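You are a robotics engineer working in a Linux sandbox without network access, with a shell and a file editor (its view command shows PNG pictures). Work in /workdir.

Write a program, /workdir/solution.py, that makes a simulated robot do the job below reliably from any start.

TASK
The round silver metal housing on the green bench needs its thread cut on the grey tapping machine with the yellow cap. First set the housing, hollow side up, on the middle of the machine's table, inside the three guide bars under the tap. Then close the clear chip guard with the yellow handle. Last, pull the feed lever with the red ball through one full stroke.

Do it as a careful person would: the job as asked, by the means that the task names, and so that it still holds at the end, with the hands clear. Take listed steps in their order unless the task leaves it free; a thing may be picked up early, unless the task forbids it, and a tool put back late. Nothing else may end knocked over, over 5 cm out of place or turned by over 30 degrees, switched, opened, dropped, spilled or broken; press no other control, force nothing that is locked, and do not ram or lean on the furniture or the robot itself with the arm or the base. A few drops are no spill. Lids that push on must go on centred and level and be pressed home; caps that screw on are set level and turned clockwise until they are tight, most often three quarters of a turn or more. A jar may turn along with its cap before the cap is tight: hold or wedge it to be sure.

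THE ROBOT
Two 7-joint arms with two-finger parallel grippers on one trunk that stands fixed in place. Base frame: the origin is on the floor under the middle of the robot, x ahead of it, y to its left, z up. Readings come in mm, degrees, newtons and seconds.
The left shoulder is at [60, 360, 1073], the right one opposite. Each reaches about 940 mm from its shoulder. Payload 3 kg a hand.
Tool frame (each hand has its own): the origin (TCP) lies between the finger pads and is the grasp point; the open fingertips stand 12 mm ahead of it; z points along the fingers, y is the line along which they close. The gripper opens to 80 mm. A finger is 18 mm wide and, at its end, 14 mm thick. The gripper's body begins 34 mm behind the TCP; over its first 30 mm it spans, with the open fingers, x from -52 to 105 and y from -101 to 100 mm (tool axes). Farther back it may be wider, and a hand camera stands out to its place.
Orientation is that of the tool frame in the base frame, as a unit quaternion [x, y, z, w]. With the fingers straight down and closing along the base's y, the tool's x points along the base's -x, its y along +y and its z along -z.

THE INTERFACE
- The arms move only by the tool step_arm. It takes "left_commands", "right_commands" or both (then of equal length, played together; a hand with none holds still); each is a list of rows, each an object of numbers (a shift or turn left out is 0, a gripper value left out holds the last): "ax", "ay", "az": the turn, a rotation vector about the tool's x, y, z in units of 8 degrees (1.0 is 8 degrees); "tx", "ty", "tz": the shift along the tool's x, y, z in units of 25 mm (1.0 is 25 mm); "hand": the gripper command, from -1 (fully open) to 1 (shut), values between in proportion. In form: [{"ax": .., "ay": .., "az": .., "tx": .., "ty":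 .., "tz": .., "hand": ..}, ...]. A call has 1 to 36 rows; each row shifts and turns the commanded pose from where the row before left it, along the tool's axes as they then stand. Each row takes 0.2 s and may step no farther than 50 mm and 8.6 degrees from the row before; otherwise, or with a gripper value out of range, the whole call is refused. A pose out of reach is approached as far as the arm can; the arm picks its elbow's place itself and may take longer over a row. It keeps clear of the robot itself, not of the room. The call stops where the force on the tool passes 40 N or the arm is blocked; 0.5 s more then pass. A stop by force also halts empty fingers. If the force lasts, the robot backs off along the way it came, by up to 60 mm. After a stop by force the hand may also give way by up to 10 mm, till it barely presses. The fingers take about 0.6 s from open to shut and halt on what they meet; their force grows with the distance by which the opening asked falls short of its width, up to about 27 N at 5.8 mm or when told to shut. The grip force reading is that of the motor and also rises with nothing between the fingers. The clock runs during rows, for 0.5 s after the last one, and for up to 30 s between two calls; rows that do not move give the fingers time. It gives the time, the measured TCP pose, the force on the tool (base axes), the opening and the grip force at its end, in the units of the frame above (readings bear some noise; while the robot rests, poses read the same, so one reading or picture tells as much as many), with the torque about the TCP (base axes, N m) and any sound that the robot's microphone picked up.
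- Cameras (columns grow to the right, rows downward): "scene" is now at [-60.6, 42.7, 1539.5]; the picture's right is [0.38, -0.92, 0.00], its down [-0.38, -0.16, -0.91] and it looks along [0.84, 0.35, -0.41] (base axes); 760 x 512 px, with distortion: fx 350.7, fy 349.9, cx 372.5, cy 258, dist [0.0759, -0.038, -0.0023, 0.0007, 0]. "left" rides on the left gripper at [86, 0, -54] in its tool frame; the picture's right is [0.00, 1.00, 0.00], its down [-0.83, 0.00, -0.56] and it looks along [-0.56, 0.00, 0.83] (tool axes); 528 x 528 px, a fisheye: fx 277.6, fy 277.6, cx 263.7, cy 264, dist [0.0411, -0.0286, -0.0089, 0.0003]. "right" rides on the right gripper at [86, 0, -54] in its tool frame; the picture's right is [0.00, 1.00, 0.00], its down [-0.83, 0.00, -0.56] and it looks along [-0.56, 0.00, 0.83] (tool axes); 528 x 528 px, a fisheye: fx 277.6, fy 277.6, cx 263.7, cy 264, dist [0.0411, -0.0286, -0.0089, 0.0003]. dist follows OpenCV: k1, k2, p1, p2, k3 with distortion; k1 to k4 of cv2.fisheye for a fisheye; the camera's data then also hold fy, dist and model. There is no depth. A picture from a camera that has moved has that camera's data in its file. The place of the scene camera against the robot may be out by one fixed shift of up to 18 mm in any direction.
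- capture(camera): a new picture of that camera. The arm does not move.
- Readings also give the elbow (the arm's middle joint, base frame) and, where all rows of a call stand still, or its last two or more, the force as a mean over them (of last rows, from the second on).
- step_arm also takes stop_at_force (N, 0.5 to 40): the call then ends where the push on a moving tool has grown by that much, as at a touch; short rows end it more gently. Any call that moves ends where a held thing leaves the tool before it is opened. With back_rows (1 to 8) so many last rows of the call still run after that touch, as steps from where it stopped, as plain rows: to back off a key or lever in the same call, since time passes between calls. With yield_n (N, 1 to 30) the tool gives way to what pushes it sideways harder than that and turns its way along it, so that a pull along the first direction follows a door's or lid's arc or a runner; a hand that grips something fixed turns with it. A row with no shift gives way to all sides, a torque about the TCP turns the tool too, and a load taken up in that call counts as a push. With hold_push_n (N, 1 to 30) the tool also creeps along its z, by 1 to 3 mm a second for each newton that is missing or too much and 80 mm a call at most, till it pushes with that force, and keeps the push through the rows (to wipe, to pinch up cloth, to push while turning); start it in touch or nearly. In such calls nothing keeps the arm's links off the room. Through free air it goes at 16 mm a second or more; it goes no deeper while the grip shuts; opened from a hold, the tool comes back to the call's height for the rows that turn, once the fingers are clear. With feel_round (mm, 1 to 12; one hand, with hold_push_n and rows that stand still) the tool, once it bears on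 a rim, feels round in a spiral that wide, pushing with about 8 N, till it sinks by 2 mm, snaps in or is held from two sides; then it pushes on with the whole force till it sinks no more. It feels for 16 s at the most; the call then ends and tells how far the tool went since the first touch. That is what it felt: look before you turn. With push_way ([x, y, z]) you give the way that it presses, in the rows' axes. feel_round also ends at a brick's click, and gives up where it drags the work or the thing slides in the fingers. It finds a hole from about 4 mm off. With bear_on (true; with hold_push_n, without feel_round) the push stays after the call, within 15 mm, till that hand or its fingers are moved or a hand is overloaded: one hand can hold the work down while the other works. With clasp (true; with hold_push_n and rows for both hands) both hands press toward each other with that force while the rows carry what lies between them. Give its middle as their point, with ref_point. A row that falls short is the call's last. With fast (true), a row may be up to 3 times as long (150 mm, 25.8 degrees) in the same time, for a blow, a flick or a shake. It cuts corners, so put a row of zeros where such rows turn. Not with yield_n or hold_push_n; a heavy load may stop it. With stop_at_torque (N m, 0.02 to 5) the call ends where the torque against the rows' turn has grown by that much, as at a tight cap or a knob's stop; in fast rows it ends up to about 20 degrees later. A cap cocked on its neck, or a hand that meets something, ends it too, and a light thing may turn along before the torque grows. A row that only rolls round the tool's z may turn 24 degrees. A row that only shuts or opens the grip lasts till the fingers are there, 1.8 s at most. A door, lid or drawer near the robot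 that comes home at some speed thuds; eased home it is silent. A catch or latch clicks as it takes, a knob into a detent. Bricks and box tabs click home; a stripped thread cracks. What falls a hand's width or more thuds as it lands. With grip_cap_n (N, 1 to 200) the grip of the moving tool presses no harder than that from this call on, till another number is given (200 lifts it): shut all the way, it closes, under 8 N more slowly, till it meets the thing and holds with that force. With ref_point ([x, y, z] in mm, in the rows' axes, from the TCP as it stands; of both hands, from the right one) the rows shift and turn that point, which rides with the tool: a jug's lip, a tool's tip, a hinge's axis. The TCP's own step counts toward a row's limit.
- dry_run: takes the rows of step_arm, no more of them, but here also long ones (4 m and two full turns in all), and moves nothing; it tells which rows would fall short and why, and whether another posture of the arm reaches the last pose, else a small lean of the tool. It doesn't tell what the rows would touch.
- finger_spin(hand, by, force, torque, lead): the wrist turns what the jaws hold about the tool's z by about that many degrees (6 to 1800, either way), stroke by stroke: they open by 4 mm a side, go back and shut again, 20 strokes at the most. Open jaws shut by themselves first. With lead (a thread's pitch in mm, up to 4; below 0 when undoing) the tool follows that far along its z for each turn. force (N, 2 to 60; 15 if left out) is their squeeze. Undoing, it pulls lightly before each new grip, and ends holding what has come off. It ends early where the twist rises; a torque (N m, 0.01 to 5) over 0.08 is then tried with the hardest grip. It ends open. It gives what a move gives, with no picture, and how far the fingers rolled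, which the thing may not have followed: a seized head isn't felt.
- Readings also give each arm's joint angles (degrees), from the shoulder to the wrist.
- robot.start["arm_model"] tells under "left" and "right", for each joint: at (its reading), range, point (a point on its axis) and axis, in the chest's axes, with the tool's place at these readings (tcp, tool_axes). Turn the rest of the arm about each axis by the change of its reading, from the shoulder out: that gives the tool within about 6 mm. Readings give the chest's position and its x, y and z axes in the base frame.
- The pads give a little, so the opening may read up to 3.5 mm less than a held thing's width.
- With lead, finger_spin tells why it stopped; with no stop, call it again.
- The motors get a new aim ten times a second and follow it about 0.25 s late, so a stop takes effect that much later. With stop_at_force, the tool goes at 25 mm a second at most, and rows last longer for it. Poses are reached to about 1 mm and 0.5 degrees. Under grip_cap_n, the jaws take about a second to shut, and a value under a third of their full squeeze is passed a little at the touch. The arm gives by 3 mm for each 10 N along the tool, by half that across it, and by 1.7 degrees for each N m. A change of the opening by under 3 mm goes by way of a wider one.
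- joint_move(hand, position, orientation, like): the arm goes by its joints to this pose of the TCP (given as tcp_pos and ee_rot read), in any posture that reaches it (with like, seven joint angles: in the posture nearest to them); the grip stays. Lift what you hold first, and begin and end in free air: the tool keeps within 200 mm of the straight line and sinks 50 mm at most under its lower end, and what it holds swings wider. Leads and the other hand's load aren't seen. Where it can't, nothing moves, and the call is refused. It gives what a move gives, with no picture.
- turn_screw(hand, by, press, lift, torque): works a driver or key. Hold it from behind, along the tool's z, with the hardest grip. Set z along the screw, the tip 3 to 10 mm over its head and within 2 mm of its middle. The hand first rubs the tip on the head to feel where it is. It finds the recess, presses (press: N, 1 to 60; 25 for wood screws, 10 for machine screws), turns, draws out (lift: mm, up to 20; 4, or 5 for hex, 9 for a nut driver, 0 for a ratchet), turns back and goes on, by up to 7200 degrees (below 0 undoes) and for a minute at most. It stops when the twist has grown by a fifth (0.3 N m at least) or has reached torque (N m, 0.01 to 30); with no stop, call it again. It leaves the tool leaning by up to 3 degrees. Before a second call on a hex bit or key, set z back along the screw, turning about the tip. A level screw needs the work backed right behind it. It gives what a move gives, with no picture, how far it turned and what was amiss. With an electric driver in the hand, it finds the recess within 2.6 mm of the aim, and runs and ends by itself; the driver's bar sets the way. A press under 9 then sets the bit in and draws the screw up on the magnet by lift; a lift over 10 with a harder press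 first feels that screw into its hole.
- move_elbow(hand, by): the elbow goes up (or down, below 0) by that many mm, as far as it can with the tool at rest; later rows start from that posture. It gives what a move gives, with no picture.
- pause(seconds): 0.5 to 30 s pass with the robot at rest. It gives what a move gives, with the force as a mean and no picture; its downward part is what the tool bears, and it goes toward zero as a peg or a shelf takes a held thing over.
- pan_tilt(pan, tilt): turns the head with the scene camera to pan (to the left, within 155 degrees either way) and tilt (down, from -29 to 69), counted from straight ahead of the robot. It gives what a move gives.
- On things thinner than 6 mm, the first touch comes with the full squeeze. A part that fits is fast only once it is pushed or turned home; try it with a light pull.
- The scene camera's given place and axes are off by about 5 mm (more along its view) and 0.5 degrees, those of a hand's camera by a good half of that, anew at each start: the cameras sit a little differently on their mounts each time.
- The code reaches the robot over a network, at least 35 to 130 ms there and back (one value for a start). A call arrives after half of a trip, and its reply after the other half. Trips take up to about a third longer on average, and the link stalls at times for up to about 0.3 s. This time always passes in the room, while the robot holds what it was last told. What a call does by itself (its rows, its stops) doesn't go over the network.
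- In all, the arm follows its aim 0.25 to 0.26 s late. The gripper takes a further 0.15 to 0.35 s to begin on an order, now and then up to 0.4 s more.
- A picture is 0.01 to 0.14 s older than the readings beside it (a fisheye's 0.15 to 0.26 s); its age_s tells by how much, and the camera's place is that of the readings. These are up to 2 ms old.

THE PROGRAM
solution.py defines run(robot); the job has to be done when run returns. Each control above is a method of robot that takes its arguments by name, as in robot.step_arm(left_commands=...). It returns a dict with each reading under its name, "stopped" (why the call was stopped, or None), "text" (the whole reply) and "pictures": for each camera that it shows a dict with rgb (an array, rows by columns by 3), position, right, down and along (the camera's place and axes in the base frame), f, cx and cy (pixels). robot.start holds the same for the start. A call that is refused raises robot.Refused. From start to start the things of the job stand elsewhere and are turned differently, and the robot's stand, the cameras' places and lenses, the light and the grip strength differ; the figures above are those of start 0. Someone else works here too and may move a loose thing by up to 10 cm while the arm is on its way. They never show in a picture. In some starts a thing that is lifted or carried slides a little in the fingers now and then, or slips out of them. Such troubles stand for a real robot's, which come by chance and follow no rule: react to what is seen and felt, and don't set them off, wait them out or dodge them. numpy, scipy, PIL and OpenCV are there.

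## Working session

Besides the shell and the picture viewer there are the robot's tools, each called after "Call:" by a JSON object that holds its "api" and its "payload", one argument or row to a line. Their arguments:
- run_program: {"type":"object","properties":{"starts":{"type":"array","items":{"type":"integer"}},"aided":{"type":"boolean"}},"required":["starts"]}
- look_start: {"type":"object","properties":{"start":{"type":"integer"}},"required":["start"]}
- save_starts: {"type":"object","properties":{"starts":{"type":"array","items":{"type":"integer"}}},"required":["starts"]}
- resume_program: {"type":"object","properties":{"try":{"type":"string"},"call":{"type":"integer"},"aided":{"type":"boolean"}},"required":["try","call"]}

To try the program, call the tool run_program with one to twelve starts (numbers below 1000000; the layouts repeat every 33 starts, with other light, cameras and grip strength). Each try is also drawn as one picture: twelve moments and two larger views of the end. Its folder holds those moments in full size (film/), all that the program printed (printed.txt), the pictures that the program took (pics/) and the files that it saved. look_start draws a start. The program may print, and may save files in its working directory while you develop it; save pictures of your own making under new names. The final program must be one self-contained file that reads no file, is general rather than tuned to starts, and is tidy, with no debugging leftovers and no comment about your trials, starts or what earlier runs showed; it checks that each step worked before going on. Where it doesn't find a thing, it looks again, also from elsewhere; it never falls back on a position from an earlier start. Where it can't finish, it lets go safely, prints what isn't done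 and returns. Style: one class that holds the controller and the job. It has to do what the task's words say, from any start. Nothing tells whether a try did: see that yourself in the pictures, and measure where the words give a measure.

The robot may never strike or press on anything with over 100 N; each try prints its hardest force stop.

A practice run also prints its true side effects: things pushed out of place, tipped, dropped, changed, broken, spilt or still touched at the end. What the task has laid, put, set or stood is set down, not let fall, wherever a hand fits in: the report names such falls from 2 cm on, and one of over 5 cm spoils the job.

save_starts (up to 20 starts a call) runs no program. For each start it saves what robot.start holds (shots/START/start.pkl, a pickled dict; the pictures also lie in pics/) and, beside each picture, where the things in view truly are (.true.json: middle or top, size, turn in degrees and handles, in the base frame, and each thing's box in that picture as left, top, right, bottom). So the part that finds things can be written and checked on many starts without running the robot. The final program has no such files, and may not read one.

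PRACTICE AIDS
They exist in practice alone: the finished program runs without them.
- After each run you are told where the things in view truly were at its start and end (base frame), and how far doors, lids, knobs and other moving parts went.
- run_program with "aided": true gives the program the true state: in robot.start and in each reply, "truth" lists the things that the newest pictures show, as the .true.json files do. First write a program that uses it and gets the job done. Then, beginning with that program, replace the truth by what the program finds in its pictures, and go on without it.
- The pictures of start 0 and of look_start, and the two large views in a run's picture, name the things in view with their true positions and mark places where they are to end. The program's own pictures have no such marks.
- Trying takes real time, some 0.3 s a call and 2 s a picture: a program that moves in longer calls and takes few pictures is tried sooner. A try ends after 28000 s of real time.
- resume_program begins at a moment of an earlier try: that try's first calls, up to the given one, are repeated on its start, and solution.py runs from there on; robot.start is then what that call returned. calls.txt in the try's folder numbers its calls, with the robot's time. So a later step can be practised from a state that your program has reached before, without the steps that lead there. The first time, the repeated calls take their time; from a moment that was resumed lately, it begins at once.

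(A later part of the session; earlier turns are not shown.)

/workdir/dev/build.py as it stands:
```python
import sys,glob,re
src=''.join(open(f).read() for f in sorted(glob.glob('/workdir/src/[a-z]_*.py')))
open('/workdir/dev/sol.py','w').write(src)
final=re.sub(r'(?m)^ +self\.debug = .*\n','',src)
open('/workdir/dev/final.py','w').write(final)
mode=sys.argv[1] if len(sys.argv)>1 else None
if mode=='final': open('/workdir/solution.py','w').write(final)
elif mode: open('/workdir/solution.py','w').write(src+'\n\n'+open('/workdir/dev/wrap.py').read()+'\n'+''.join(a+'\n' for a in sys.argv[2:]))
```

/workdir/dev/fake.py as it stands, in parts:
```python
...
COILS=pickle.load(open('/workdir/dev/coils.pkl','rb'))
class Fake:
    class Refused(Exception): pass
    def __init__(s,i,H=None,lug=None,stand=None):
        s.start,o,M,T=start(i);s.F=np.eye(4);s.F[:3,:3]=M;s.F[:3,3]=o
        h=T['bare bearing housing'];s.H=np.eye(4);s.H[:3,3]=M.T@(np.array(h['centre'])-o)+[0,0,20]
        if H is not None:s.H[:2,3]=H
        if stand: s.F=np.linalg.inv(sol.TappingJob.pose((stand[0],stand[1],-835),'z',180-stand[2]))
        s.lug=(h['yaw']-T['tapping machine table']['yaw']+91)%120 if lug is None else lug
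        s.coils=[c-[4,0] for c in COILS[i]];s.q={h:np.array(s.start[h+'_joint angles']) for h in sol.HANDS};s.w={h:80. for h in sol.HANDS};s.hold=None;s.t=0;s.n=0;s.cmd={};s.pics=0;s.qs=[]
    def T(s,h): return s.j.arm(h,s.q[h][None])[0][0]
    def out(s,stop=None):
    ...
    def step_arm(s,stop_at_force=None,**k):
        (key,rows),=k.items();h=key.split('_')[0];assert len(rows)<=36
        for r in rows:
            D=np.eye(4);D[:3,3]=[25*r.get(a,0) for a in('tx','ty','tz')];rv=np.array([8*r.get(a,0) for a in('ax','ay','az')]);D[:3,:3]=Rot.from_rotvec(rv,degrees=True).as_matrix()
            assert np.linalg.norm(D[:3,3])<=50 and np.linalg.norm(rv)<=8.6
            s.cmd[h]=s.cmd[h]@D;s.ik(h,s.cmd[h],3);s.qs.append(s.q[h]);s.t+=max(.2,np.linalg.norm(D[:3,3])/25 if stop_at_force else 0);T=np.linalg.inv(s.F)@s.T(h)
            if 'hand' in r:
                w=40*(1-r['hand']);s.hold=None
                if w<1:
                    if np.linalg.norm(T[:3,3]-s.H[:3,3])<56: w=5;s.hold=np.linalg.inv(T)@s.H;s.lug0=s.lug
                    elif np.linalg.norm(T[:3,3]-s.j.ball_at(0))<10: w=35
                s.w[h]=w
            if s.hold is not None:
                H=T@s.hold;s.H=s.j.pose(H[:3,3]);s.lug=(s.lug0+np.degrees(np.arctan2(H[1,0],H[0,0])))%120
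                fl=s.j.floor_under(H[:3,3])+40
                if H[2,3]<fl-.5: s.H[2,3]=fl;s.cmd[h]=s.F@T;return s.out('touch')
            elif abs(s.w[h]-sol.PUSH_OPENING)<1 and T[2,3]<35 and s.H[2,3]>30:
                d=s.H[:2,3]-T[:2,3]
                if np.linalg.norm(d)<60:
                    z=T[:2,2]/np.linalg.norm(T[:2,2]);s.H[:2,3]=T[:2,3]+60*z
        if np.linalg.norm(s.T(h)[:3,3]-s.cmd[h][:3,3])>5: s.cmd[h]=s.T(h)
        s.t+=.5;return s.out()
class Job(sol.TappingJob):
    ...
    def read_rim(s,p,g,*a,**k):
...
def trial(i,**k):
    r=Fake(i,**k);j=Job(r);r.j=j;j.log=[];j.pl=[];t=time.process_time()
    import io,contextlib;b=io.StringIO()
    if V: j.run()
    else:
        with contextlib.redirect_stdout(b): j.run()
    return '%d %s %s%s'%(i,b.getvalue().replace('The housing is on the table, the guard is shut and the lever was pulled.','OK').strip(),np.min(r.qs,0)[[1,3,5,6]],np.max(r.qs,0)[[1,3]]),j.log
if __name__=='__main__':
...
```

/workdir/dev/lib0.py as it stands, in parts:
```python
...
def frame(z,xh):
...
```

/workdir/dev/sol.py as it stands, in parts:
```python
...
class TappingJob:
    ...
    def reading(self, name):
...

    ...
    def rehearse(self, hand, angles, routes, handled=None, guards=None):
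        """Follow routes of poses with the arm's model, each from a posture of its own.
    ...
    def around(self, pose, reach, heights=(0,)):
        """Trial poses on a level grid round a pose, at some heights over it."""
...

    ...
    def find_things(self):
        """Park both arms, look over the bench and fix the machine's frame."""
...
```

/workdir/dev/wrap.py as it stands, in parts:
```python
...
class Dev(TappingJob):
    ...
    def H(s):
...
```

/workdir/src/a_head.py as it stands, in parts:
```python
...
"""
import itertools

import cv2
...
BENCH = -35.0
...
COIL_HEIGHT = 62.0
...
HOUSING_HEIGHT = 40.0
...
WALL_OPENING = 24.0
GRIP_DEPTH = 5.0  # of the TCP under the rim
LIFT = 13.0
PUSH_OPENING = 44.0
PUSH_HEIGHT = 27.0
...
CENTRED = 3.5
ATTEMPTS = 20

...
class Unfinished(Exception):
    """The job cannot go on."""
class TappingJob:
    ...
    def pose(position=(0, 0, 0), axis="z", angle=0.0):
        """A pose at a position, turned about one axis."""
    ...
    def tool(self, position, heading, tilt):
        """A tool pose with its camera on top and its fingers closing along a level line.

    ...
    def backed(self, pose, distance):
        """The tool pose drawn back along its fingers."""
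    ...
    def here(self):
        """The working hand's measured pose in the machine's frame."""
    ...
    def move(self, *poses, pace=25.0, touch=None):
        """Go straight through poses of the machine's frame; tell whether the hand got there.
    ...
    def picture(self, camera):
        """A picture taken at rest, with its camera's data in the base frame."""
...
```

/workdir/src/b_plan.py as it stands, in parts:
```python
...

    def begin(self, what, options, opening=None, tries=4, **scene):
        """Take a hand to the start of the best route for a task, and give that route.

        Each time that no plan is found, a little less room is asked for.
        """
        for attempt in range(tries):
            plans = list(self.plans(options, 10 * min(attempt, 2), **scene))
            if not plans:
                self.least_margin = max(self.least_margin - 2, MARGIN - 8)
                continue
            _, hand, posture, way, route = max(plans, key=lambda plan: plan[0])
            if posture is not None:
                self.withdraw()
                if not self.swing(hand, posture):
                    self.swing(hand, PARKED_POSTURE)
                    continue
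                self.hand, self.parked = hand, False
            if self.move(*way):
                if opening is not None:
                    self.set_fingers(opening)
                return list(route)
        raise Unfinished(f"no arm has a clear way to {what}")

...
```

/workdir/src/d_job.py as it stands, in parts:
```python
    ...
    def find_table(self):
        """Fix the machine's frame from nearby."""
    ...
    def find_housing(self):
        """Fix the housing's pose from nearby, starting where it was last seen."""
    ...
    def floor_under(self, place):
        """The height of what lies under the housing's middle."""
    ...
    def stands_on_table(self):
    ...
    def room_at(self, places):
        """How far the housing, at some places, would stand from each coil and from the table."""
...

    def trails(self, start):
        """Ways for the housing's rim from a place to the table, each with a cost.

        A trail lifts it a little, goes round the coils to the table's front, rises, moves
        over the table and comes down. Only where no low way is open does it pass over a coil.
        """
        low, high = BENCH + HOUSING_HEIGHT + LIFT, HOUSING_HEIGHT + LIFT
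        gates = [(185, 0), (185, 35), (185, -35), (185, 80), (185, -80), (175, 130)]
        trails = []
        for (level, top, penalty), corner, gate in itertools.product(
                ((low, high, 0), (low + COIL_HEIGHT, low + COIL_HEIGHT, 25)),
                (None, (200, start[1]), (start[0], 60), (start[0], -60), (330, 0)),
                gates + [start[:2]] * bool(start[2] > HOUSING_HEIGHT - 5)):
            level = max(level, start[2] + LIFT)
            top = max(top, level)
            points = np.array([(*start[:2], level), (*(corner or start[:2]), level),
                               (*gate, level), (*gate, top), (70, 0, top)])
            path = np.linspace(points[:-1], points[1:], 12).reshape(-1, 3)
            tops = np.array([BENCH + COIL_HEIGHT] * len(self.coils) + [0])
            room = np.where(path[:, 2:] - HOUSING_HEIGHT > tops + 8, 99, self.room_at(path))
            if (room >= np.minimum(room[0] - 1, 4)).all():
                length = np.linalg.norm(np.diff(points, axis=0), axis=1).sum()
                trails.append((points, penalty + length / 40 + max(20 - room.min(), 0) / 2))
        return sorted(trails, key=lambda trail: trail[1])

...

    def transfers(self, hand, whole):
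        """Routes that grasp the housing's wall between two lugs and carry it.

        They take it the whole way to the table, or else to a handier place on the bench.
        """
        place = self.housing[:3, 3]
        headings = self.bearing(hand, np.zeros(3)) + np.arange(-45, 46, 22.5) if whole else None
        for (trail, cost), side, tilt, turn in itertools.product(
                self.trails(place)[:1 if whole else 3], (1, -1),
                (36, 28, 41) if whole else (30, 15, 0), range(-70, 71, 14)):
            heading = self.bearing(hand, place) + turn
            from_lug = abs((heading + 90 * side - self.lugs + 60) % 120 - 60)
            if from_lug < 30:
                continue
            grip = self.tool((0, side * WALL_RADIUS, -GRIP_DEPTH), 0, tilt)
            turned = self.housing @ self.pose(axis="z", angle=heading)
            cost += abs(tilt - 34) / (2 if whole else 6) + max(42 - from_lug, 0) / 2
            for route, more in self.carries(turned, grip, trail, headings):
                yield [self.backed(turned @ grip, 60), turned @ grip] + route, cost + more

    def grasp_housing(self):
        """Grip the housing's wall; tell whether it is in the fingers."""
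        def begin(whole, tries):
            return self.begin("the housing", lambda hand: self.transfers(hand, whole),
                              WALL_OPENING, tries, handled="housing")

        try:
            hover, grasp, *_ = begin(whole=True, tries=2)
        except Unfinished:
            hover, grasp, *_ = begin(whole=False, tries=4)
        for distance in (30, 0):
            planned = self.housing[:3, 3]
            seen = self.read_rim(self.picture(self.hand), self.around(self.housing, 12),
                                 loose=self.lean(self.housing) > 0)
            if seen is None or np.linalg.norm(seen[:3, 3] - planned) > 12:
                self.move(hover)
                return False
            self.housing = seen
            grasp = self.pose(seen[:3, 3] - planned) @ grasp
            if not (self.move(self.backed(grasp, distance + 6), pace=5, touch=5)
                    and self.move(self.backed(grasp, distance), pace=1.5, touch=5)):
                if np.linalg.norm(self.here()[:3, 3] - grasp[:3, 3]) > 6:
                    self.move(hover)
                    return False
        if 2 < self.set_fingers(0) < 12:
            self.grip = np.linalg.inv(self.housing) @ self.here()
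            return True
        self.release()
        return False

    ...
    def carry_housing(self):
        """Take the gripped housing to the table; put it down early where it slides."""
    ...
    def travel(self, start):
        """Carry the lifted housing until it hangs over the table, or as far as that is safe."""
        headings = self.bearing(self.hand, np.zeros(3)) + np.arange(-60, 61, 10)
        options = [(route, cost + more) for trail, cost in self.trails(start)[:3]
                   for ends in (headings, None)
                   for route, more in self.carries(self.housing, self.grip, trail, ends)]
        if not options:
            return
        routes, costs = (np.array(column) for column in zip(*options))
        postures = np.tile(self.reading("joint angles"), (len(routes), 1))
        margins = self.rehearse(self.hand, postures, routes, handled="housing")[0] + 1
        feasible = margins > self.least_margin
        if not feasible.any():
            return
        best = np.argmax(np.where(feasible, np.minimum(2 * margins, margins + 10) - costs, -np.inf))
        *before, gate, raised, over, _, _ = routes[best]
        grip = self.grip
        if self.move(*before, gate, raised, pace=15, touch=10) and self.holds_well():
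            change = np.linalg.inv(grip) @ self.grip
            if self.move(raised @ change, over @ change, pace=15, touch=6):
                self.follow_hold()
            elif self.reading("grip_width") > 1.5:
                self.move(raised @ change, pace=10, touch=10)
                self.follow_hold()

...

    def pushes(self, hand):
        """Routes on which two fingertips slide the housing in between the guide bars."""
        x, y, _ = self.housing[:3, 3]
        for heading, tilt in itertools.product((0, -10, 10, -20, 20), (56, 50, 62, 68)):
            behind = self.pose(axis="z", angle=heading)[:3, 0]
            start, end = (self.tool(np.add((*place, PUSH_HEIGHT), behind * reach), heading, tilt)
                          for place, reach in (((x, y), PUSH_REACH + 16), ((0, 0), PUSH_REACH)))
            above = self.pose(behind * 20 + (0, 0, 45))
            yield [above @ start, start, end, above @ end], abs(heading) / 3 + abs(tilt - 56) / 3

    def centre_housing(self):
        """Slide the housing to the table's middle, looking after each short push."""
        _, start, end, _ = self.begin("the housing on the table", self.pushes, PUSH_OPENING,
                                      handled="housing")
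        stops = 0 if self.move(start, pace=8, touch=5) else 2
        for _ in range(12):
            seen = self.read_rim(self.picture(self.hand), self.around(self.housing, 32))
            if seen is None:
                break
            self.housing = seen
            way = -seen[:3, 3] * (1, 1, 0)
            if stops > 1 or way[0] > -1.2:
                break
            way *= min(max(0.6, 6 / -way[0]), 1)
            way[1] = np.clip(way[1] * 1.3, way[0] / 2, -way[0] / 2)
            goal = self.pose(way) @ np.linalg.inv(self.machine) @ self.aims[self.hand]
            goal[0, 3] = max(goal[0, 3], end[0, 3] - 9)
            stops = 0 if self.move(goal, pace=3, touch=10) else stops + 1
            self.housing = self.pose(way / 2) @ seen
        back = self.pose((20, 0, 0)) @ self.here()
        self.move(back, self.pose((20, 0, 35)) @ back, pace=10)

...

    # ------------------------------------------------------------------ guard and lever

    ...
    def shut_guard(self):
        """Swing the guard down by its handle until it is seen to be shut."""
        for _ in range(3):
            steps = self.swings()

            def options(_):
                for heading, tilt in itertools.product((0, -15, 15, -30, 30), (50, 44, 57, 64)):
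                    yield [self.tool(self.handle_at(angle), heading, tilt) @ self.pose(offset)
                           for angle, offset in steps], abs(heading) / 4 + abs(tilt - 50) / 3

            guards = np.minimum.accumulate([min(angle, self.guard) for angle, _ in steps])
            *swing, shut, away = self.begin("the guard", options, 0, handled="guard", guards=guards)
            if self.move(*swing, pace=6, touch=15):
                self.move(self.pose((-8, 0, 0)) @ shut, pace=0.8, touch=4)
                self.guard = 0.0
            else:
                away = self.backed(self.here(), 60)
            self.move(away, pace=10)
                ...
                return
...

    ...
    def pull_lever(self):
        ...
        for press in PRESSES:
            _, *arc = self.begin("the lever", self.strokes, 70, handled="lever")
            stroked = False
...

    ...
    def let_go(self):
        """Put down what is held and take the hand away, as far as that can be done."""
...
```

View /workdir/runs/023_start23/film.png

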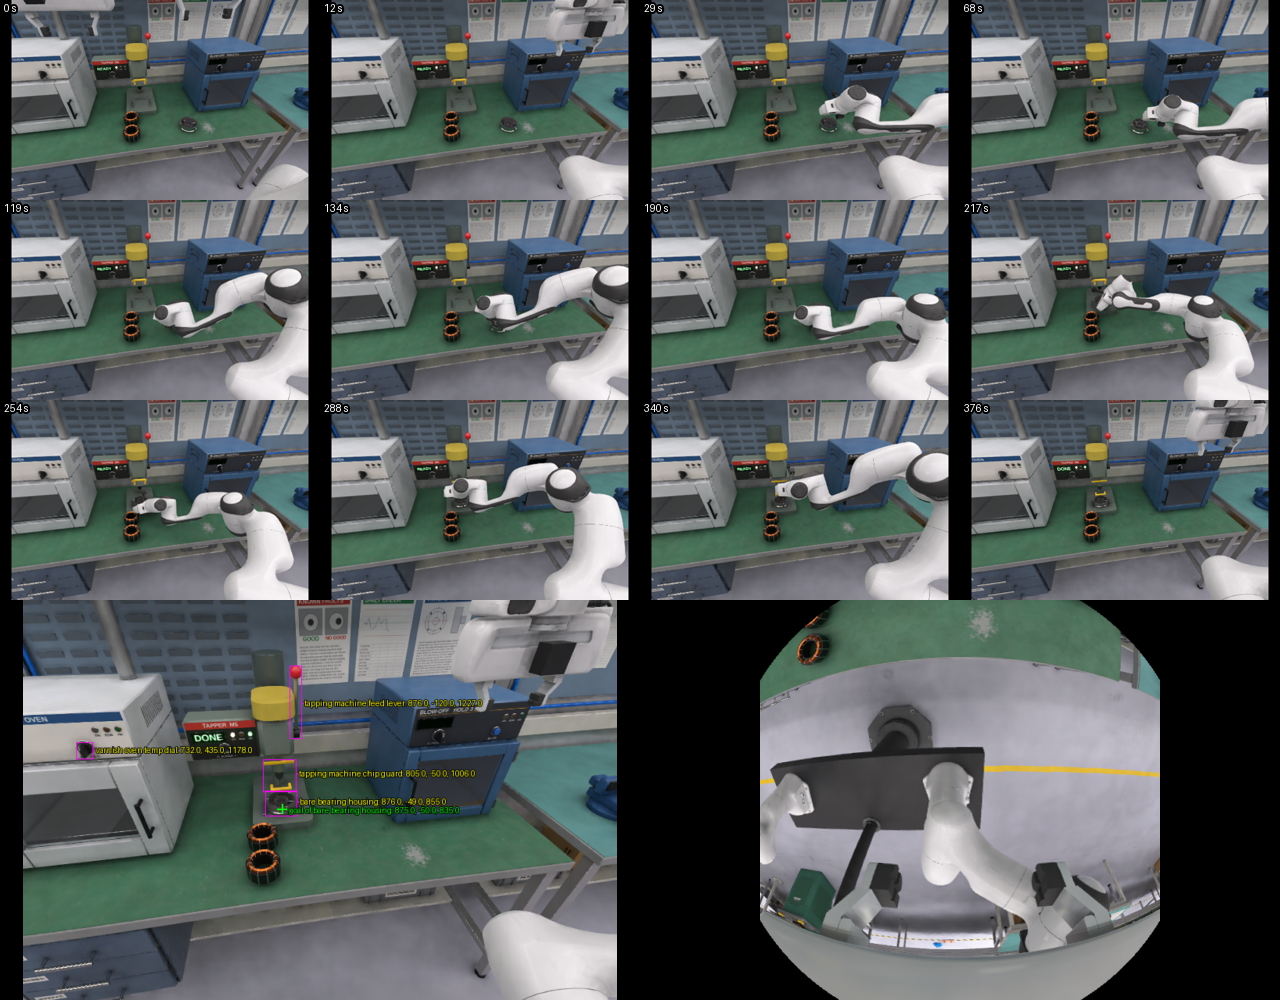

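```bash
cd /workdir/dev && python3 - <<'E'
def edit(p,pairs):
    s=open(p).read()
    for a,b in pairs:
        if isinstance(a,tuple):
            i=s.index(a[0]);k=s.index(a[1],i);s=s[:i]+b+s[k:]
        else:
            assert s.count(a)==1,a
            s=s.replace(a,b)
    open(p,'w').write(s)
edit('/workdir/src/a_head.py',[
("import itertools\n","import contextlib\nimport itertools\n"),
(("PUSH_OPENING =","ATTEMPTS ="),'''LANDINGS = (60, 78, 44, 30)  # how far before the table's middle to set it down, the best first
PUSH_OPENING = 66.0
PUSH_REACH = 56.0  # from the TCP to the middle of the housing that it pushes
GUIDE_PLAY = 8.0  # this near the table's middle it is inside the guide bars
CENTRED = 3.0
'''),
])
edit('/workdir/src/d_job.py',[
(("    def trails(","    def transfers("),'''    def trails(self, start, landing):
        """Ways for the housing's rim from a place to a landing on the table, each with a cost.

        A trail lifts it a little, goes round the coils to the table's front, rises, moves
        over the table and comes down. Only where no low way is open does it pass over a coil.
        """
        low, high = BENCH + HOUSING_HEIGHT + LIFT, HOUSING_HEIGHT + LIFT
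        over = low + COIL_HEIGHT
        tops = np.array([BENCH + COIL_HEIGHT] * len(self.coils) + [0])
        gates = [(185, y) for y in (0, 35, -35, 80, -80)] + [(175, 130), (175, -130)]
        for (level, top, penalty), corner, gate in itertools.product(
                ((low, high, 0), (low, over, 20), (over, over, 40)),
                (None, (200, start[1]), (start[0], 60), (start[0], -60), (330, 0)),
                gates + [start[:2]] * bool(start[2] > HOUSING_HEIGHT - 5)):
            level = max(level, start[2] + LIFT)
            top = max(top, level)
            points = np.array([(*start[:2], level), (*(corner or start[:2]), level),
                               (*gate, level), (*gate, top), (landing, 0, top)])
            path = np.linspace(points[:-1], points[1:], 12).reshape(-1, 3)
            room = np.where(path[:, 2:] - HOUSING_HEIGHT > tops + 8, 99, self.room_at(path))
            if (room >= np.minimum(room[0] - 1, 2)).all():
                length = np.linalg.norm(np.diff(points, axis=0), axis=1).sum()
                yield points, penalty + length / 40 + max(20 - room.min(), 0) / 2

    def best_trails(self, start, count):
        """So many of the best trails to each of the first two landings that no coil blocks."""
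        free = [x for x in LANDINGS if (self.room_at(np.array([x, 0, 0]))[:-1] > 2).all()]
        for rank, landing in enumerate(free[:2]):
            for trail, cost in sorted(self.trails(start, landing), key=lambda t: t[1])[:count]:
                yield trail, cost + 3 * rank

    def carries(self, housing, grip, trail, headings=None):
        """Routes that take a held housing along a trail, with their costs.

        The grip is the tool's pose in the housing's frame. With headings to choose from, the
        routes end on the table; without, they end on the bench before it.
        """
        now, own = self.heading(housing @ grip), self.heading(grip)
        gate = trail[2]
        if headings is not None:
            places, cost = [*trail, (*trail[-1, :2], HOUSING_HEIGHT)], 0
        elif np.linalg.norm(gate - trail[0]) > 30 and self.room_at(gate).min() > 4:
            places, cost = [*trail[:3], gate, gate, (*gate[:2], BENCH + HOUSING_HEIGHT)], 40
            headings = now, now - 30, now + 30
        else:
            return
        for heading in headings:
            route = [self.pose(place, "z", turn - own) @ grip
                     for place, turn in zip(places, [now] * 2 + [heading] * 4)]
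            yield route + [self.backed(route[-1], 50)], cost + abs(heading - now) / 30

'''),
("self.trails(place)[:1 if whole else 3], (1, -1),","self.best_trails(place, 1 if whole else 3), (1, -1),"),
("for trail, cost in self.trails(start)[:3]","for trail, cost in self.best_trails(start, 3)"),
(("    def pushes(","    # ------------------------------------------------------------------ guard"),'''    def pushes(self, _):
        """Routes on which two spread fingertips slide the housing to the table's middle."""
        x, y, _ = self.housing[:3, 3]
        run_up = self.pose(np.array([x, y, 0]) * (1 + 20 / np.hypot(x, y)))
        for turn, tilt, height in itertools.product(
                range(-30, 31, 10), (56, 50, 62, 68), (27, 33)):
            heading = np.degrees(np.arctan2(y, x)) + turn
            behind = self.pose(angle=heading)[:3, 0]
            end = self.tool(behind * PUSH_REACH + (0, 0, height), heading, tilt)
            above = self.pose(behind * 20 + (0, 0, 45))
            yield [above @ run_up @ end, run_up @ end, end, above @ end], \\
                abs(turn) + abs(tilt - 56) / 3 + (height - 27)

    def slide_housing(self, tries):
        """Slide the housing to the table's middle, looking after each short push."""
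        _, start, end, away = self.begin("the housing on the table", self.pushes, PUSH_OPENING,
                                         tries, handled="housing")
        behind, beside = self.pose(angle=self.heading(end))[:3, :2].T
        stops = 0 if self.move(start, pace=8, touch=5) else 2
        for _ in range(12):
            seen = self.read_rim(self.picture(self.hand), self.around(self.housing, 32))
            if seen is None:
                break
            self.housing = seen
            aim = np.linalg.inv(self.machine) @ self.aims[self.hand]
            x, y, _ = seen[:3, 3]
            error = np.array([x * np.clip(6 / max(x, 1), 0.6, 1), y, 0])
            ahead = min(error @ behind, (aim - end)[:3, 3] @ behind + 9)
            if stops > 1 or ahead < 1.2:
                break
            way = -ahead * (behind + beside * np.clip(error @ beside / ahead, -0.65, 0.65))
            stops = 0 if self.move(self.pose(way) @ aim, pace=3, touch=10) else stops + 1
            self.housing = self.pose(way / 2) @ seen
        back = self.pose(behind * 20) @ self.here()
        self.move(back, self.pose((away - end)[:3, 3] - (0, 0, 10)) @ back, pace=10)

    def bring_housing(self):
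        """Carry and slide the housing, looking anew each time, until it is inside the bars."""
        for _ in range(ATTEMPTS):
            self.find_housing()
            x, y, _ = self.housing[:3, 3]
            if self.stands_on_table() and np.hypot(x, y) < GUIDE_PLAY:
                return
            if self.stands_on_table() and abs(y) < 12 + x / 8:
                self.slide_housing(tries=4)
            elif self.grasp_housing():
                self.carry_housing()
        raise Unfinished("the housing did not come to stand inside the guide bars")

    def load_housing(self):
        """Set the housing inside the guide bars, and true it up there where a hand can."""
        try:
            self.bring_housing()
        except Unfinished:
            self.let_go()
            self.find_table()
            self.bring_housing()
        for _ in range(2):
            if np.hypot(*self.housing[:2, 3]) > CENTRED:
                with contextlib.suppress(Unfinished):
                    self.slide_housing(tries=1)
                self.bring_housing()

'''),
("""        _, start, end, away = self.begin("the housing on the table", self.pushes, PUSH_OPENING,
                                         tries, handled="housing")""","""        _, start, end, _ = self.begin("the housing on the table", self.pushes, PUSH_OPENING,
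                                      tries, handled="housing")"""),
("self.pose((away - end)[:3, 3] - (0, 0, 10)) @ back","self.pose(behind * 20 + (0, 0, 35)) @ back"),
])
edit('fake.py',[
("def __init__(s,i,H=None,lug=None,stand=None):","def __init__(s,i,H=None,lug=None,stand=None,coils=None,drift=0):"),
("s.coils=[c-[4,0] for c in COILS[i]];","s.coils=[c-[4,0] for c in COILS[i]] if coils is None else [np.array(c,float) for c in coils];s.drift=drift;s.top=0;"),
("if np.linalg.norm(d)<60:","if np.linalg.norm(d)<56:"),
("s.H[:2,3]=T[:2,3]+60*z","s.H[:2,3]=T[:2,3]+56*z;s.H[1,3]=s.drift or s.H[1,3]"),
("s.hold=None\n                if w<1:","s.hold=None;s.drift*=s.H[0,3]>8\n                if w<1:"),
("fl=s.j.floor_under(H[:3,3])+40","fl=s.j.floor_under(H[:3,3])+40;s.top=max(s.top,H[2,3])"),
("np.max(r.qs,0)[[1,3]]),j.log","np.max(r.qs,0)[[1,3]])+' top %.0f end %s'%(r.top,r.H[:2,3]),j.log"),
])
E
python3 build.py; cat > t_coils.py <<'E'
import numpy as np, sys, fake, sol
for k in eval(sys.argv[1]):
    a,b=fake.trial(1,**k)
    print(list(k.values()),a[:200].replace('setting the housing on the table, ','').replace('closing the guard, ','').replace('pulling the lever','').replace('\n',' '),' | '.join(x for x in b if x[0] in 'Hp' or 'X' in x)[:200],flush=True)
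E
export OMP_NUM_THREADS=1 OPENBLAS_NUM_THREADS=1
(timeout 570 python3 t_coils.py "[dict(H=(265,235),lug=29,stand=(875,-50,0),coils=[(296,y),(160,y)]) for y in (-76,-50,-20,0,40,76)]" > m1.txt 2>&1 & timeout 570 python3 t_coils.py "[dict(H=(265,74),lug=29,stand=s,coils=[(292,-132),(160,-132)],drift=d) for s in ((925,-100,0),(875,150,0),(925,400,0)) for d in (-6,6)]" > m2.txt 2>&1; wait); cat m1.txt m2.txt
```

```text
[(265, 235), 29, (875, -50, 0), [(296, -76), (160, -76)]] 1 OK [  37.   73.   29. -206.][ 91. 145.] top 53 end [0. 0.] H r6/16 r6/19 r6/16 r6/16 r6/19 lX lX lX | push r3/2 r3/6 r3/6 r3/6 r3/6 l3/6 l3/6 l3/6
[(265, 235), 29, (875, -50, 0), [(296, -50), (160, -50)]] 1 OK [  30.   72.   28. -206.][ 92. 145.] top 53 end [-0.  0.] H r5/22 r5/25 r5/22 r4/22 r5/25 lX lX lX | push r3/22 r3/26 r3/26 r3/26 r3/26 l3/26 l3/26 l3/26
[(265, 235), 29, (875, -50, 0), [(296, -20), (160, -20)]] 1 Not done:  (no arm has a clear way to the housing). [  59.  116.   50. -129.][ 75. 145.] top 18 end [175. 130.] H rX rX rX rX rX lX lX lX rX rX rX rX rX lX lX lX | H r30/71 | H rX rX rX rX rX lX lX lX rX rX rX rX lX lX lX | H  | H rX rX rX rX rX lX lX lX rX rX rX rX rX lX lX lX | H 
[(265, 235), 29, (875, -50, 0), [(296, 0), (160, 0)]] 1 Not done:  (no arm has a clear way to the housing). [  59.  116.   50. -129.][ 75. 145.] top 18 end [175. 130.] H rX rX rX rX rX lX lX lX rX rX rX rX rX lX lX lX | H r30/73 | H rX rX rX rX rX lX lX lX rX rX rX rX lX lX lX | H  | H rX rX rX rX rX lX lX lX rX rX rX rX rX lX lX lX | H 
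[(265, 74), 29, (925, -100, 0), [(292, -132), (160, -132)], -6] 1 OK [  59.   61.   30. -179.][ 93. 133.] top 53 end [-2. -6.] H r8/10 | push r9/0 | push rX rX rX rX lX lX lX | push rX rX rX rX lX lX lX
[(265, 74), 29, (925, -100, 0), [(292, -132), (160, -132)], 6] 1 OK [  61.   61.   30. -179.][ 93. 133.] top 53 end [-2.  6.] H r8/10 | push r9/0 | push rX rX rX rX rX lX lX lX | push rX rX rX rX rX lX lX lX
[(265, 74), 29, (875, 150, 0), [(292, -132), (160, -132)], -6] 1 OK [  17.   67.   13. -205.][ 87. 142.] top 53 end [-1. -6.] H l9/12 | push l15/10 | push lX lX lX lX lX rX rX rX rX | push lX lX lX lX lX rX rX rX rX
[(265, 74), 29, (875, 150, 0), [(292, -132), (160, -132)], 6] 1 OK [  14.   59.   24. -205.][ 87. 142.] top 53 end [-1.  6.] H l9/12 | push l15/10 | push lX lX lX lX lX rX rX rX | push lX lX lX lX lX rX rX rX
[(265, 74), 29, (925, 400, 0), [(292, -132), (160, -132)], -6] 1 OK [  48.   68.   28. -154.][ 87. 141.] top 53 end [-2. -6.] H l9/13 | push l12/10 | push lX lX lX lX lX rX rX rX | push lX lX lX lX lX rX rX rX
[(265, 74), 29, (925, 400, 0), [(292, -132), (160, -132)], 6] 1 OK [  45.   68.   26. -154.][ 87. 140.] top 53 end [-2.  6.] H l9/13 | push l12/10 | push lX lX lX lX lX rX rX rX | push lX lX lX lX lX rX rX rX
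```

```bash
cd /workdir/dev && cat > t_land.py <<'E'
import numpy as np, fake, sol, itertools
r=fake.Fake(1,H=(265,235),lug=29,stand=(875,-50,0),coils=[(296,0),(160,0)]);j=fake.Job(r);r.j=j;j.log=[];j.pl=[]
j.find_things();j.find_housing();q=j.reading('joint angles');j.housing=None
for x,top in ((44,80),(44,53),(30,53),(44,40),(30,40),(10,53),(0,53)):
    print('landing',x,'rim',top)
    for side in (1,-1):
        for tilt in (36,41,48,55):
            R=[];hs=range(-60,81,10)
            for h in hs:
                g=j.tool((0,side*49.5,-5),0,tilt);e=j.pose((x,0,top),'z',h)@g
                R.append([j.pose((120,60,0))@e,e])
            R=np.array(R);P=j.rehearse('right',np.tile(q,(len(R),1)),R[:,:1])[1];P=j.rehearse('right',P,R[:,1:])[1]
            if side==-1 or tilt==41: print('  side',side,'tilt',tilt,j.rehearse('right',P,R[:,1:])[0].round().astype(int))
E
python3 t_land.py
```

```text
landing 44 rim 80
  side 1 tilt 41 [ -31  -27  -37  -30  -29  -29  -33  -29  -11  -13  -20  -21  -32 -200 -200]
  side -1 tilt 36 [-200 -200 -200  -35  -36  -36  -44  -43  -42  -42  -43  -44  -26  -17 -200]
  side -1 tilt 41 [-200 -200 -200  -29  -27  -29  -33  -29  -29  -30  -37  -27  -12   -2 -200]
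  side -1 tilt 48 [-200 -200 -150  -16  -12  -13  -11   -8   -8  -10  -14   -4   11   -8 -200]
  side -1 tilt 55 [-200 -200 -142   -1    4   10   14   16   16   14   12   19   16 -200 -200]
landing 44 rim 53
  side 1 tilt 41 [ -25  -17  -26  -21  -19  -20  -24  -21   -5  -13  -20  -21  -82 -200 -200]
  side -1 tilt 36 [-200 -200 -200  -70  -11  -32  -42  -40  -39  -40  -42  -29  -13   -2 -200]
  side -1 tilt 41 [-200 -200 -200  -13   -5  -21  -24  -20  -19  -21  -26  -12    4    5 -200]
  side -1 tilt 48 [-200 -200 -188   -5    2    4    5    9   10    6    3   15   12  -56 -200]
  side -1 tilt 55 [-200 -200 -160    5   12   18   14   10    9   13   13   13   12 -200 -200]
landing 30 rim 53
  side 1 tilt 41 [ -29  -23  -28  -28  -27  -27  -28  -23   -3   -7  -11  -14 -200 -200 -200]
  side -1 tilt 36 [-200 -200 -200 -182  -11  -33  -44  -43  -43  -43  -44  -30  -15   -4 -200]
  side -1 tilt 41 [-200 -200 -200 -129   -3  -23  -28  -27  -27  -28  -28  -13    2  -21 -200]
  side -1 tilt 48 [-200 -200 -200  -24    0   -1   -2    0    1   -2   -2   13   14 -170 -200]
  side -1 tilt 55 [-200 -200 -200   -8    6   11   15    8    8   11   13   13   10 -200 -200]
landing 44 rim 40
  side 1 tilt 41 [ -16   -8  -13  -11   -9   -9  -12  -10   -5  -13  -20  -21 -111 -200 -200]
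  side -1 tilt 36 [-200 -200 -200  -44   -8  -25  -29  -28  -27  -28  -29  -23   -6   -4 -200]
  side -1 tilt 41 [-200 -200 -200  -13   -5  -10  -12   -9   -9  -11  -13   -4    2   -4 -200]
  side -1 tilt 48 [-200 -200 -200   -5    2    9   11   10   10   10   10   10    2  -80 -200]
  side -1 tilt 55 [-200 -200 -200    5   12   11    2   -2   -1    0    0    0    0 -200 -200]
landing 30 rim 40
  side 1 tilt 41 [ -17  -12  -16  -15  -14  -14  -16  -13   -3   -7  -11  -14 -200 -200 -200]
  side -1 tilt 36 [-200 -200 -200 -200   -9  -27  -31  -30  -30  -30  -31  -25   -7    4 -200]
  side -1 tilt 41 [-200 -200 -200 -200   -3  -13  -16  -14  -14  -15  -16   -6   12  -42 -200]
  side -1 tilt 48 [-200 -200 -200  -67    0    5    9   10   10   10   10   10   11 -200 -200]
  side -1 tilt 55 [-200 -200 -200  -11    6    9    2   -3   -2    0    0    0    2 -200 -200]
landing 10 rim 53
  side 1 tilt 41 [ -25  -24  -32  -31  -31  -31  -32  -25   -4    6    5    5 -200 -200 -200]
  side -1 tilt 36 [-200 -200 -200 -200 -192  -33  -48  -46  -46  -46  -48  -30  -17  -98 -200]
  side -1 tilt 41 [-200 -200 -200 -200 -118  -25  -32  -31  -31  -31  -32  -15    0 -157 -200]
  side -1 tilt 48 [-200 -200 -200 -200   -8   -4   -8   -7   -7   -8   -5   11   11 -200 -200]
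  side -1 tilt 55 [-200 -200 -200 -200    5    7    9    7    7    9   13   13    6 -200 -200]
landing 0 rim 53
  side 1 tilt 41 [ -97  -23  -33  -33  -32  -32  -34  -26   -5   10   10  -12 -200 -200 -200]
  side -1 tilt 36 [-200 -200 -200 -200 -200  -67  -48  -48  -48  -48  -48  -30  -19 -175 -200]
  side -1 tilt 41 [-200 -200 -200 -200 -200  -26  -34  -32  -32  -33  -33  -15   -1 -200 -200]
  side -1 tilt 48 [-200 -200 -200 -200 -200   -6  -10   -9   -9  -10   -7    9    9 -200 -200]
  side -1 tilt 55 [-200 -200 -200 -200  -87    8    8    7    7    8    8    8    4 -200 -200]
```

```bash
cd /workdir/dev && cat > ed.py <<'E'
def edit(p,pairs):
    s=open(p).read()
    for a,b in pairs:
        if isinstance(a,tuple):
            i=s.index(a[0]);k=s.index(a[1],i);s=s[:i]+b+s[k:]
        else:
            assert s.count(a)==1,a
            s=s.replace(a,b)
    open(p,'w').write(s)
E
python3 - <<'E'
from ed import edit
edit('/workdir/src/a_head.py',[
("import contextlib\n","import contextlib\nimport functools\n"),
("LIFT = 13.0\n","""# Kinds of grasp, the best first: the hand's tilts, and whether it goes the whole way to the table.
GRASPS = (((36, 28, 41), True), ((48, 54), True), ((30, 15, 0), False))
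LIFT = 13.0
"""),
])
edit('/workdir/src/b_plan.py',[
(("    def begin(","            if not plans:"),'''    def begin(self, what, *choices, opening=None, tries=4, **scene):
        """Take a hand to the start of the best route for a task, and give that route.

        The first choice of options that has a plan is taken. Each time that none has one, a
        little less room is asked for.
        """
        for attempt in range(tries):
            plans = next(filter(None, (list(self.plans(options, 10 * min(attempt, 2), **scene))
                                       for options in choices)), None)
'''),
])
edit('/workdir/src/d_job.py',[
("def transfers(self, hand, whole):","def transfers(self, tilts, whole, hand):"),
("""                self.best_trails(place, 1 if whole else 3), (1, -1),
                (36, 28, 41) if whole else (30, 15, 0), range(-70, 71, 14)):""","""                self.best_trails(place, 1 if whole else 3), (1, -1), tilts, range(-70, 71, 14)):"""),
(("        def begin(whole, tries):","        for distance in (30, 0):"),'''        choices = (functools.partial(self.transfers, *kind) for kind in GRASPS)
        hover, grasp, *_ = self.begin("the housing", *choices, opening=WALL_OPENING,
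                                      handled="housing")
'''),
('''self.pushes, PUSH_OPENING,
                                      tries, handled="housing")''','''self.pushes,
                                      opening=PUSH_OPENING, tries=tries, handled="housing")'''),
('''            *swing, shut, away = self.begin("the guard", options, 0, handled="guard", guards=guards)
''','''            *swing, shut, away = self.begin("the guard", options, opening=0, handled="guard",
                                            guards=guards)
'''),
('self.strokes, 70, handled="lever")','self.strokes, opening=70, handled="lever")'),
(("            x, y, _ = seen[:3, 3]\n            error =","                break\n            way = -ahead"),'''            offset = seen[:3, 3] * (1, 1, 0)
            error = offset * (np.clip(6 / max(offset[0], 1), 0.6, 1), 1, 0)
            ahead = min(error @ behind, (aim - end)[:3, 3] @ behind + 9)
            if stops > 1 or ahead < 1.2 or abs(offset @ beside) > offset @ behind + 2:
'''),
("range(-30, 31, 10), (56, 50, 62, 68), (27, 33)):","range(-40, 41, 10), (56, 50, 62, 68), (27, 33)):"),
('''        """Slide the housing to the table's middle, looking after each short push."""
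''','''        """Slide the housing to the table's middle, looking after each short push.

        It ends early where the middle comes to lie too far aside for this hand's heading.
        """
'''),
])
E
python3 build.py; export OMP_NUM_THREADS=1 OPENBLAS_NUM_THREADS=1
(timeout 570 python3 t_coils.py "[dict(H=(265,235),lug=29,stand=(875,-50,0),coils=[(296,y),(160,y)]) for y in (-20,0,40,76)]" > m1.txt 2>&1 & timeout 570 python3 t_coils.py "[dict(H=(265,74),lug=29,stand=s,coils=[(292,-132),(160,-132)],drift=d) for s in ((925,-100,0),(875,150,0),(925,400,0)) for d in (-6,6)]" > m2.txt 2>&1; wait); cat m1.txt m2.txt
```

```text
[(265, 235), 29, (875, -50, 0), [(296, -20), (160, -20)]] 1 OK [  34.   73.   13. -199.][ 93. 146.] top 80 end [0. 0.] H rX rX rX rX rX lX lX lX r3/37 r5/41 r3/37 r5/41 r5/41 lX lX lX | push r2/42 rX r2/46 r2/46 rX lX lX lX | push r2/8 r2/12 r2/12 r2/12 r2/12 l2/12 l2/12 l2/12
[(265, 235), 29, (875, -50, 0), [(296, 0), (160, 0)]] 1 OK [  16.   64.   -4. -199.][ 93. 146.] top 80 end [0. 0.] H rX rX rX rX rX lX lX lX r4/40 r5/43 r4/40 r5/43 r5/43 lX lX lX | push rX rX rX rX rX lX lX lX rX rX rX rX rX lX lX lX rX rX rX rX lX lX lX rX rX r-4/57 r-3/57 lX l-4/59 lX | push r2/18 r2/22 r2/22 r
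[(265, 235), 29, (875, -50, 0), [(296, 40), (160, 40)]] 1 OK [  23.   57.   13. -197.][ 91. 146.] top 80 end [0. 0.] H rX rX rX rX rX lX lX lX r9/56 | push r4/40 r4/44 r4/44 rX r4/44 l4/44 l4/44 l4/44 | push r4/8 r4/12 r4/12 r4/12 r4/12 l4/12 l4/12 l4/12
[(265, 235), 29, (875, -50, 0), [(296, 76), (160, 76)]] 1 OK [  33.   73.   13. -193.][ 90. 146.] top 80 end [1. 0.] H rX rX rX rX rX lX lX lX r10/55 | push r3/12 r3/16 r3/16 r3/16 r3/16 l3/16 l3/16 l3/16
[(265, 74), 29, (925, -100, 0), [(292, -132), (160, -132)], -6] 1 OK [  59.   61.   30. -179.][ 93. 133.] top 53 end [-2. -6.] H r8/10 | push r9/0 | push rX rX rX rX lX lX lX | push rX rX rX rX lX lX lX
[(265, 74), 29, (925, -100, 0), [(292, -132), (160, -132)], 6] 1 OK [  61.   61.   30. -179.][ 93. 133.] top 53 end [-2.  6.] H r8/10 | push r9/0 | push rX rX rX rX rX lX lX lX | push rX rX rX rX rX lX lX lX
[(265, 74), 29, (875, 150, 0), [(292, -132), (160, -132)], -6] 1 OK [  17.   67.   13. -205.][ 87. 142.] top 53 end [-1. -6.] H l9/12 | push l15/10 | push lX lX lX lX lX rX rX rX rX | push lX lX lX lX lX rX rX rX rX
[(265, 74), 29, (875, 150, 0), [(292, -132), (160, -132)], 6] 1 OK [  24.   31.   12. -209.][ 96. 142.] top 53 end [-3.  4.] H l9/12 | push l15/10 | push lX lX lX lX lX rX rX rX | push lX lX lX lX lX rX rX r0/53
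[(265, 74), 29, (925, 400, 0), [(292, -132), (160, -132)], -6] 1 OK [  48.   68.   28. -154.][ 87. 141.] top 53 end [-2. -6.] H l9/13 | push l12/10 | push lX lX lX lX lX rX rX rX | push lX lX lX lX lX rX rX rX
[(265, 74), 29, (925, 400, 0), [(292, -132), (160, -132)], 6] 1 OK [  58.   57.   35. -154.][ 90. 137.] top 53 end [0. 1.] H l9/13 | push l12/10 | push l21/12
```

```bash
cd /workdir && python3 dev/build.py dev "TRUE=0"
```

```text
(no output)
```

Call:
{"api": "run_program", "payload": {
  "starts": [27,23,7],
  "aided": true
}}

```text
start 27: the program ran to its end; ended at 236 s after 115 calls; force stops 0; side effects: none; picture: runs/024_start27/film.png
truly, at the start (base frame, mm): bare bearing housing middle [660.0, -174.0, 820.0], turned 62.0 degrees; tapping machine table top [925.0, -100.0, 835.0], turned -180.0 degrees; tapping machine chip guard middle [806.0, -100.0, 1083.0], turned to 100.0 degrees (shut 0.0, open 100.0); tapping machine feed lever middle [926.0, -170.0, 1227.0], turned to -0.0 degrees (shut 0.0, open 100.0)
truly, at the end (base frame, mm): bare bearing housing middle [926.0, -99.0, 855.0], turned 64.0 degrees; tapping machine table top [925.0, -100.0, 835.0], turned -180.0 degrees; tapping machine chip guard middle [855.0, -100.0, 1006.0], turned to -0.0 degrees (shut 0.0, open 100.0); tapping machine feed lever middle [926.0, -170.0, 1227.0], turned to -0.0 degrees (shut 0.0, open 100.0)
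truly, parts that move: tapping machine chip guard turns from 0 (shut) to 100 (open) degrees: 100 at the start, -0 to 100 on the way, -0 at the end; tapping machine feed lever turns from 0 (shut) to 100 (open) degrees: -0 at the start, -0 to 89.7 on the way, -0 at the end; tapping machine quill slides from 0 (shut) to 85 (open) mm: -0 at the start, -0 to 75.1 on the way, 0 at the end; tapping machine power switch turns from 0 (shut) to 90 (open) degrees: 90 at the start, 90 to 90 on the way, 90 at the end; tapping machine tap turns from 0 (shut) to 360 (open) degrees: 0 at the start, 0 to 148173 on the way, 148173 at the end; blow-off cabinet power switch turns from 0 (shut) to 90 (open) degrees: 0 at the start, 0 to 0 on the way, 0 at the end; varnish oven temp dial turns from 0 (shut) to 270 (open) degrees: 0 at the start, 0 to 0 on the way, 0 at the end
The housing is on the table, the guard is shut and the lever was pulled.

start 23: the program ran to its end; ended at 1113 s after 399 calls; force stops 0; side effects: none; picture: runs/024_start23/film.png
truly, at the start (base frame, mm): bare bearing housing middle [613.0, -343.0, 820.0], turned 118.0 degrees; tapping machine table top [875.0, -50.0, 835.0], turned -180.0 degrees; tapping machine chip guard middle [756.0, -50.0, 1083.0], turned to 100.0 degrees (shut 0.0, open 100.0); tapping machine feed lever middle [876.0, -120.0, 1227.0], turned to -0.0 degrees (shut 0.0, open 100.0)
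truly, at the end (base frame, mm): bare bearing housing middle [831.0, -48.0, 855.0], turned 128.0 degrees; tapping machine table top [875.0, -50.0, 835.0], turned -180.0 degrees; tapping machine chip guard middle [756.0, -50.0, 1083.0], turned to 100.0 degrees (shut 0.0, open 100.0); tapping machine feed lever middle [876.0, -120.0, 1227.0], turned to -0.0 degrees (shut 0.0, open 100.0); varnish oven temp dial middle [732.0, 435.0, 1178.0], turned to 0.0 degrees (shut 0.0, open 270.0)
truly, parts that move: tapping machine chip guard turns from 0 (shut) to 100 (open) degrees: 100 at the start, 100 to 100 on the way, 100 at the end; tapping machine feed lever turns from 0 (shut) to 100 (open) degrees: -0 at the start, -0 to -0 on the way, -0 at the end; varnish oven temp dial turns from 0 (shut) to 270 (open) degrees: 0 at the start, 0 to 0 on the way, 0 at the end; tapping machine quill slides from 0 (shut) to 85 (open) mm: -0 at the start, -0 to -0 on the way, -0 at the end; tapping machine tap turns from 0 (shut) to 360 (open) degrees: 0 at the start, 0 to 0 on the way, 0 at the end; blow-off cabinet power switch turns from 0 (shut) to 90 (open) degrees: 0 at the start, 0 to 0 on the way, 0 at the end; tapping machine power switch turns from 0 (shut) to 90 (open) degrees: 90 at the start, 90 to 90 on the way, 90 at the end; blow-off cabinet door turns from 0 (shut) to 105 (open) degrees: 0 at the start, 0 to 0 on the way, 0 at the end
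Not done: setting the housing on the table, closing the guard, pulling the lever (the housing did not come to stand inside the guide bars).

start 7: the program ran to its end; ended at 1036 s after 403 calls; force stops 0; side effects: none; picture: runs/024_start7/film.png
truly, at the start (base frame, mm): bare bearing housing middle [588.0, -302.0, 820.0], turned -101.0 degrees; tapping machine table top [925.0, -200.0, 835.0], turned -180.0 degrees; tapping machine chip guard middle [806.0, -200.0, 1083.0], turned to 100.0 degrees (shut 0.0, open 100.0); tapping machine feed lever middle [926.0, -270.0, 1227.0], turned to -0.0 degrees (shut 0.0, open 100.0)
truly, at the end (base frame, mm): bare bearing housing middle [845.0, -200.0, 855.0], turned -131.0 degrees; tapping machine table top [925.0, -200.0, 835.0], turned -180.0 degrees; tapping machine chip guard middle [806.0, -200.0, 1083.0], turned to 100.0 degrees (shut 0.0, open 100.0); tapping machine feed lever middle [926.0, -270.0, 1227.0], turned to -0.0 degrees (shut 0.0, open 100.0)
truly, parts that move: tapping machine chip guard turns from 0 (shut) to 100 (open) degrees: 100 at the start, 100 to 100 on the way, 100 at the end; tapping machine feed lever turns from 0 (shut) to 100 (open) degrees: -0 at the start, -0 to -0 on the way, -0 at the end; tapping machine power switch turns from 0 (shut) to 90 (open) degrees: 90 at the start, 90 to 90 on the way, 90 at the end; tapping machine quill slides from 0 (shut) to 85 (open) mm: -0 at the start, -0 to -0 on the way, -0 at the end; tapping machine tap turns from 0 (shut) to 360 (open) degrees: 0 at the start, 0 to 0 on the way, 0 at the end; varnish oven temp dial turns from 0 (shut) to 270 (open) degrees: 0 at the start, 0 to 0 on the way, 0 at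 the end
Not done: setting the housing on the table, closing the guard, pulling the lever (the housing did not come to stand inside the guide bars).
```

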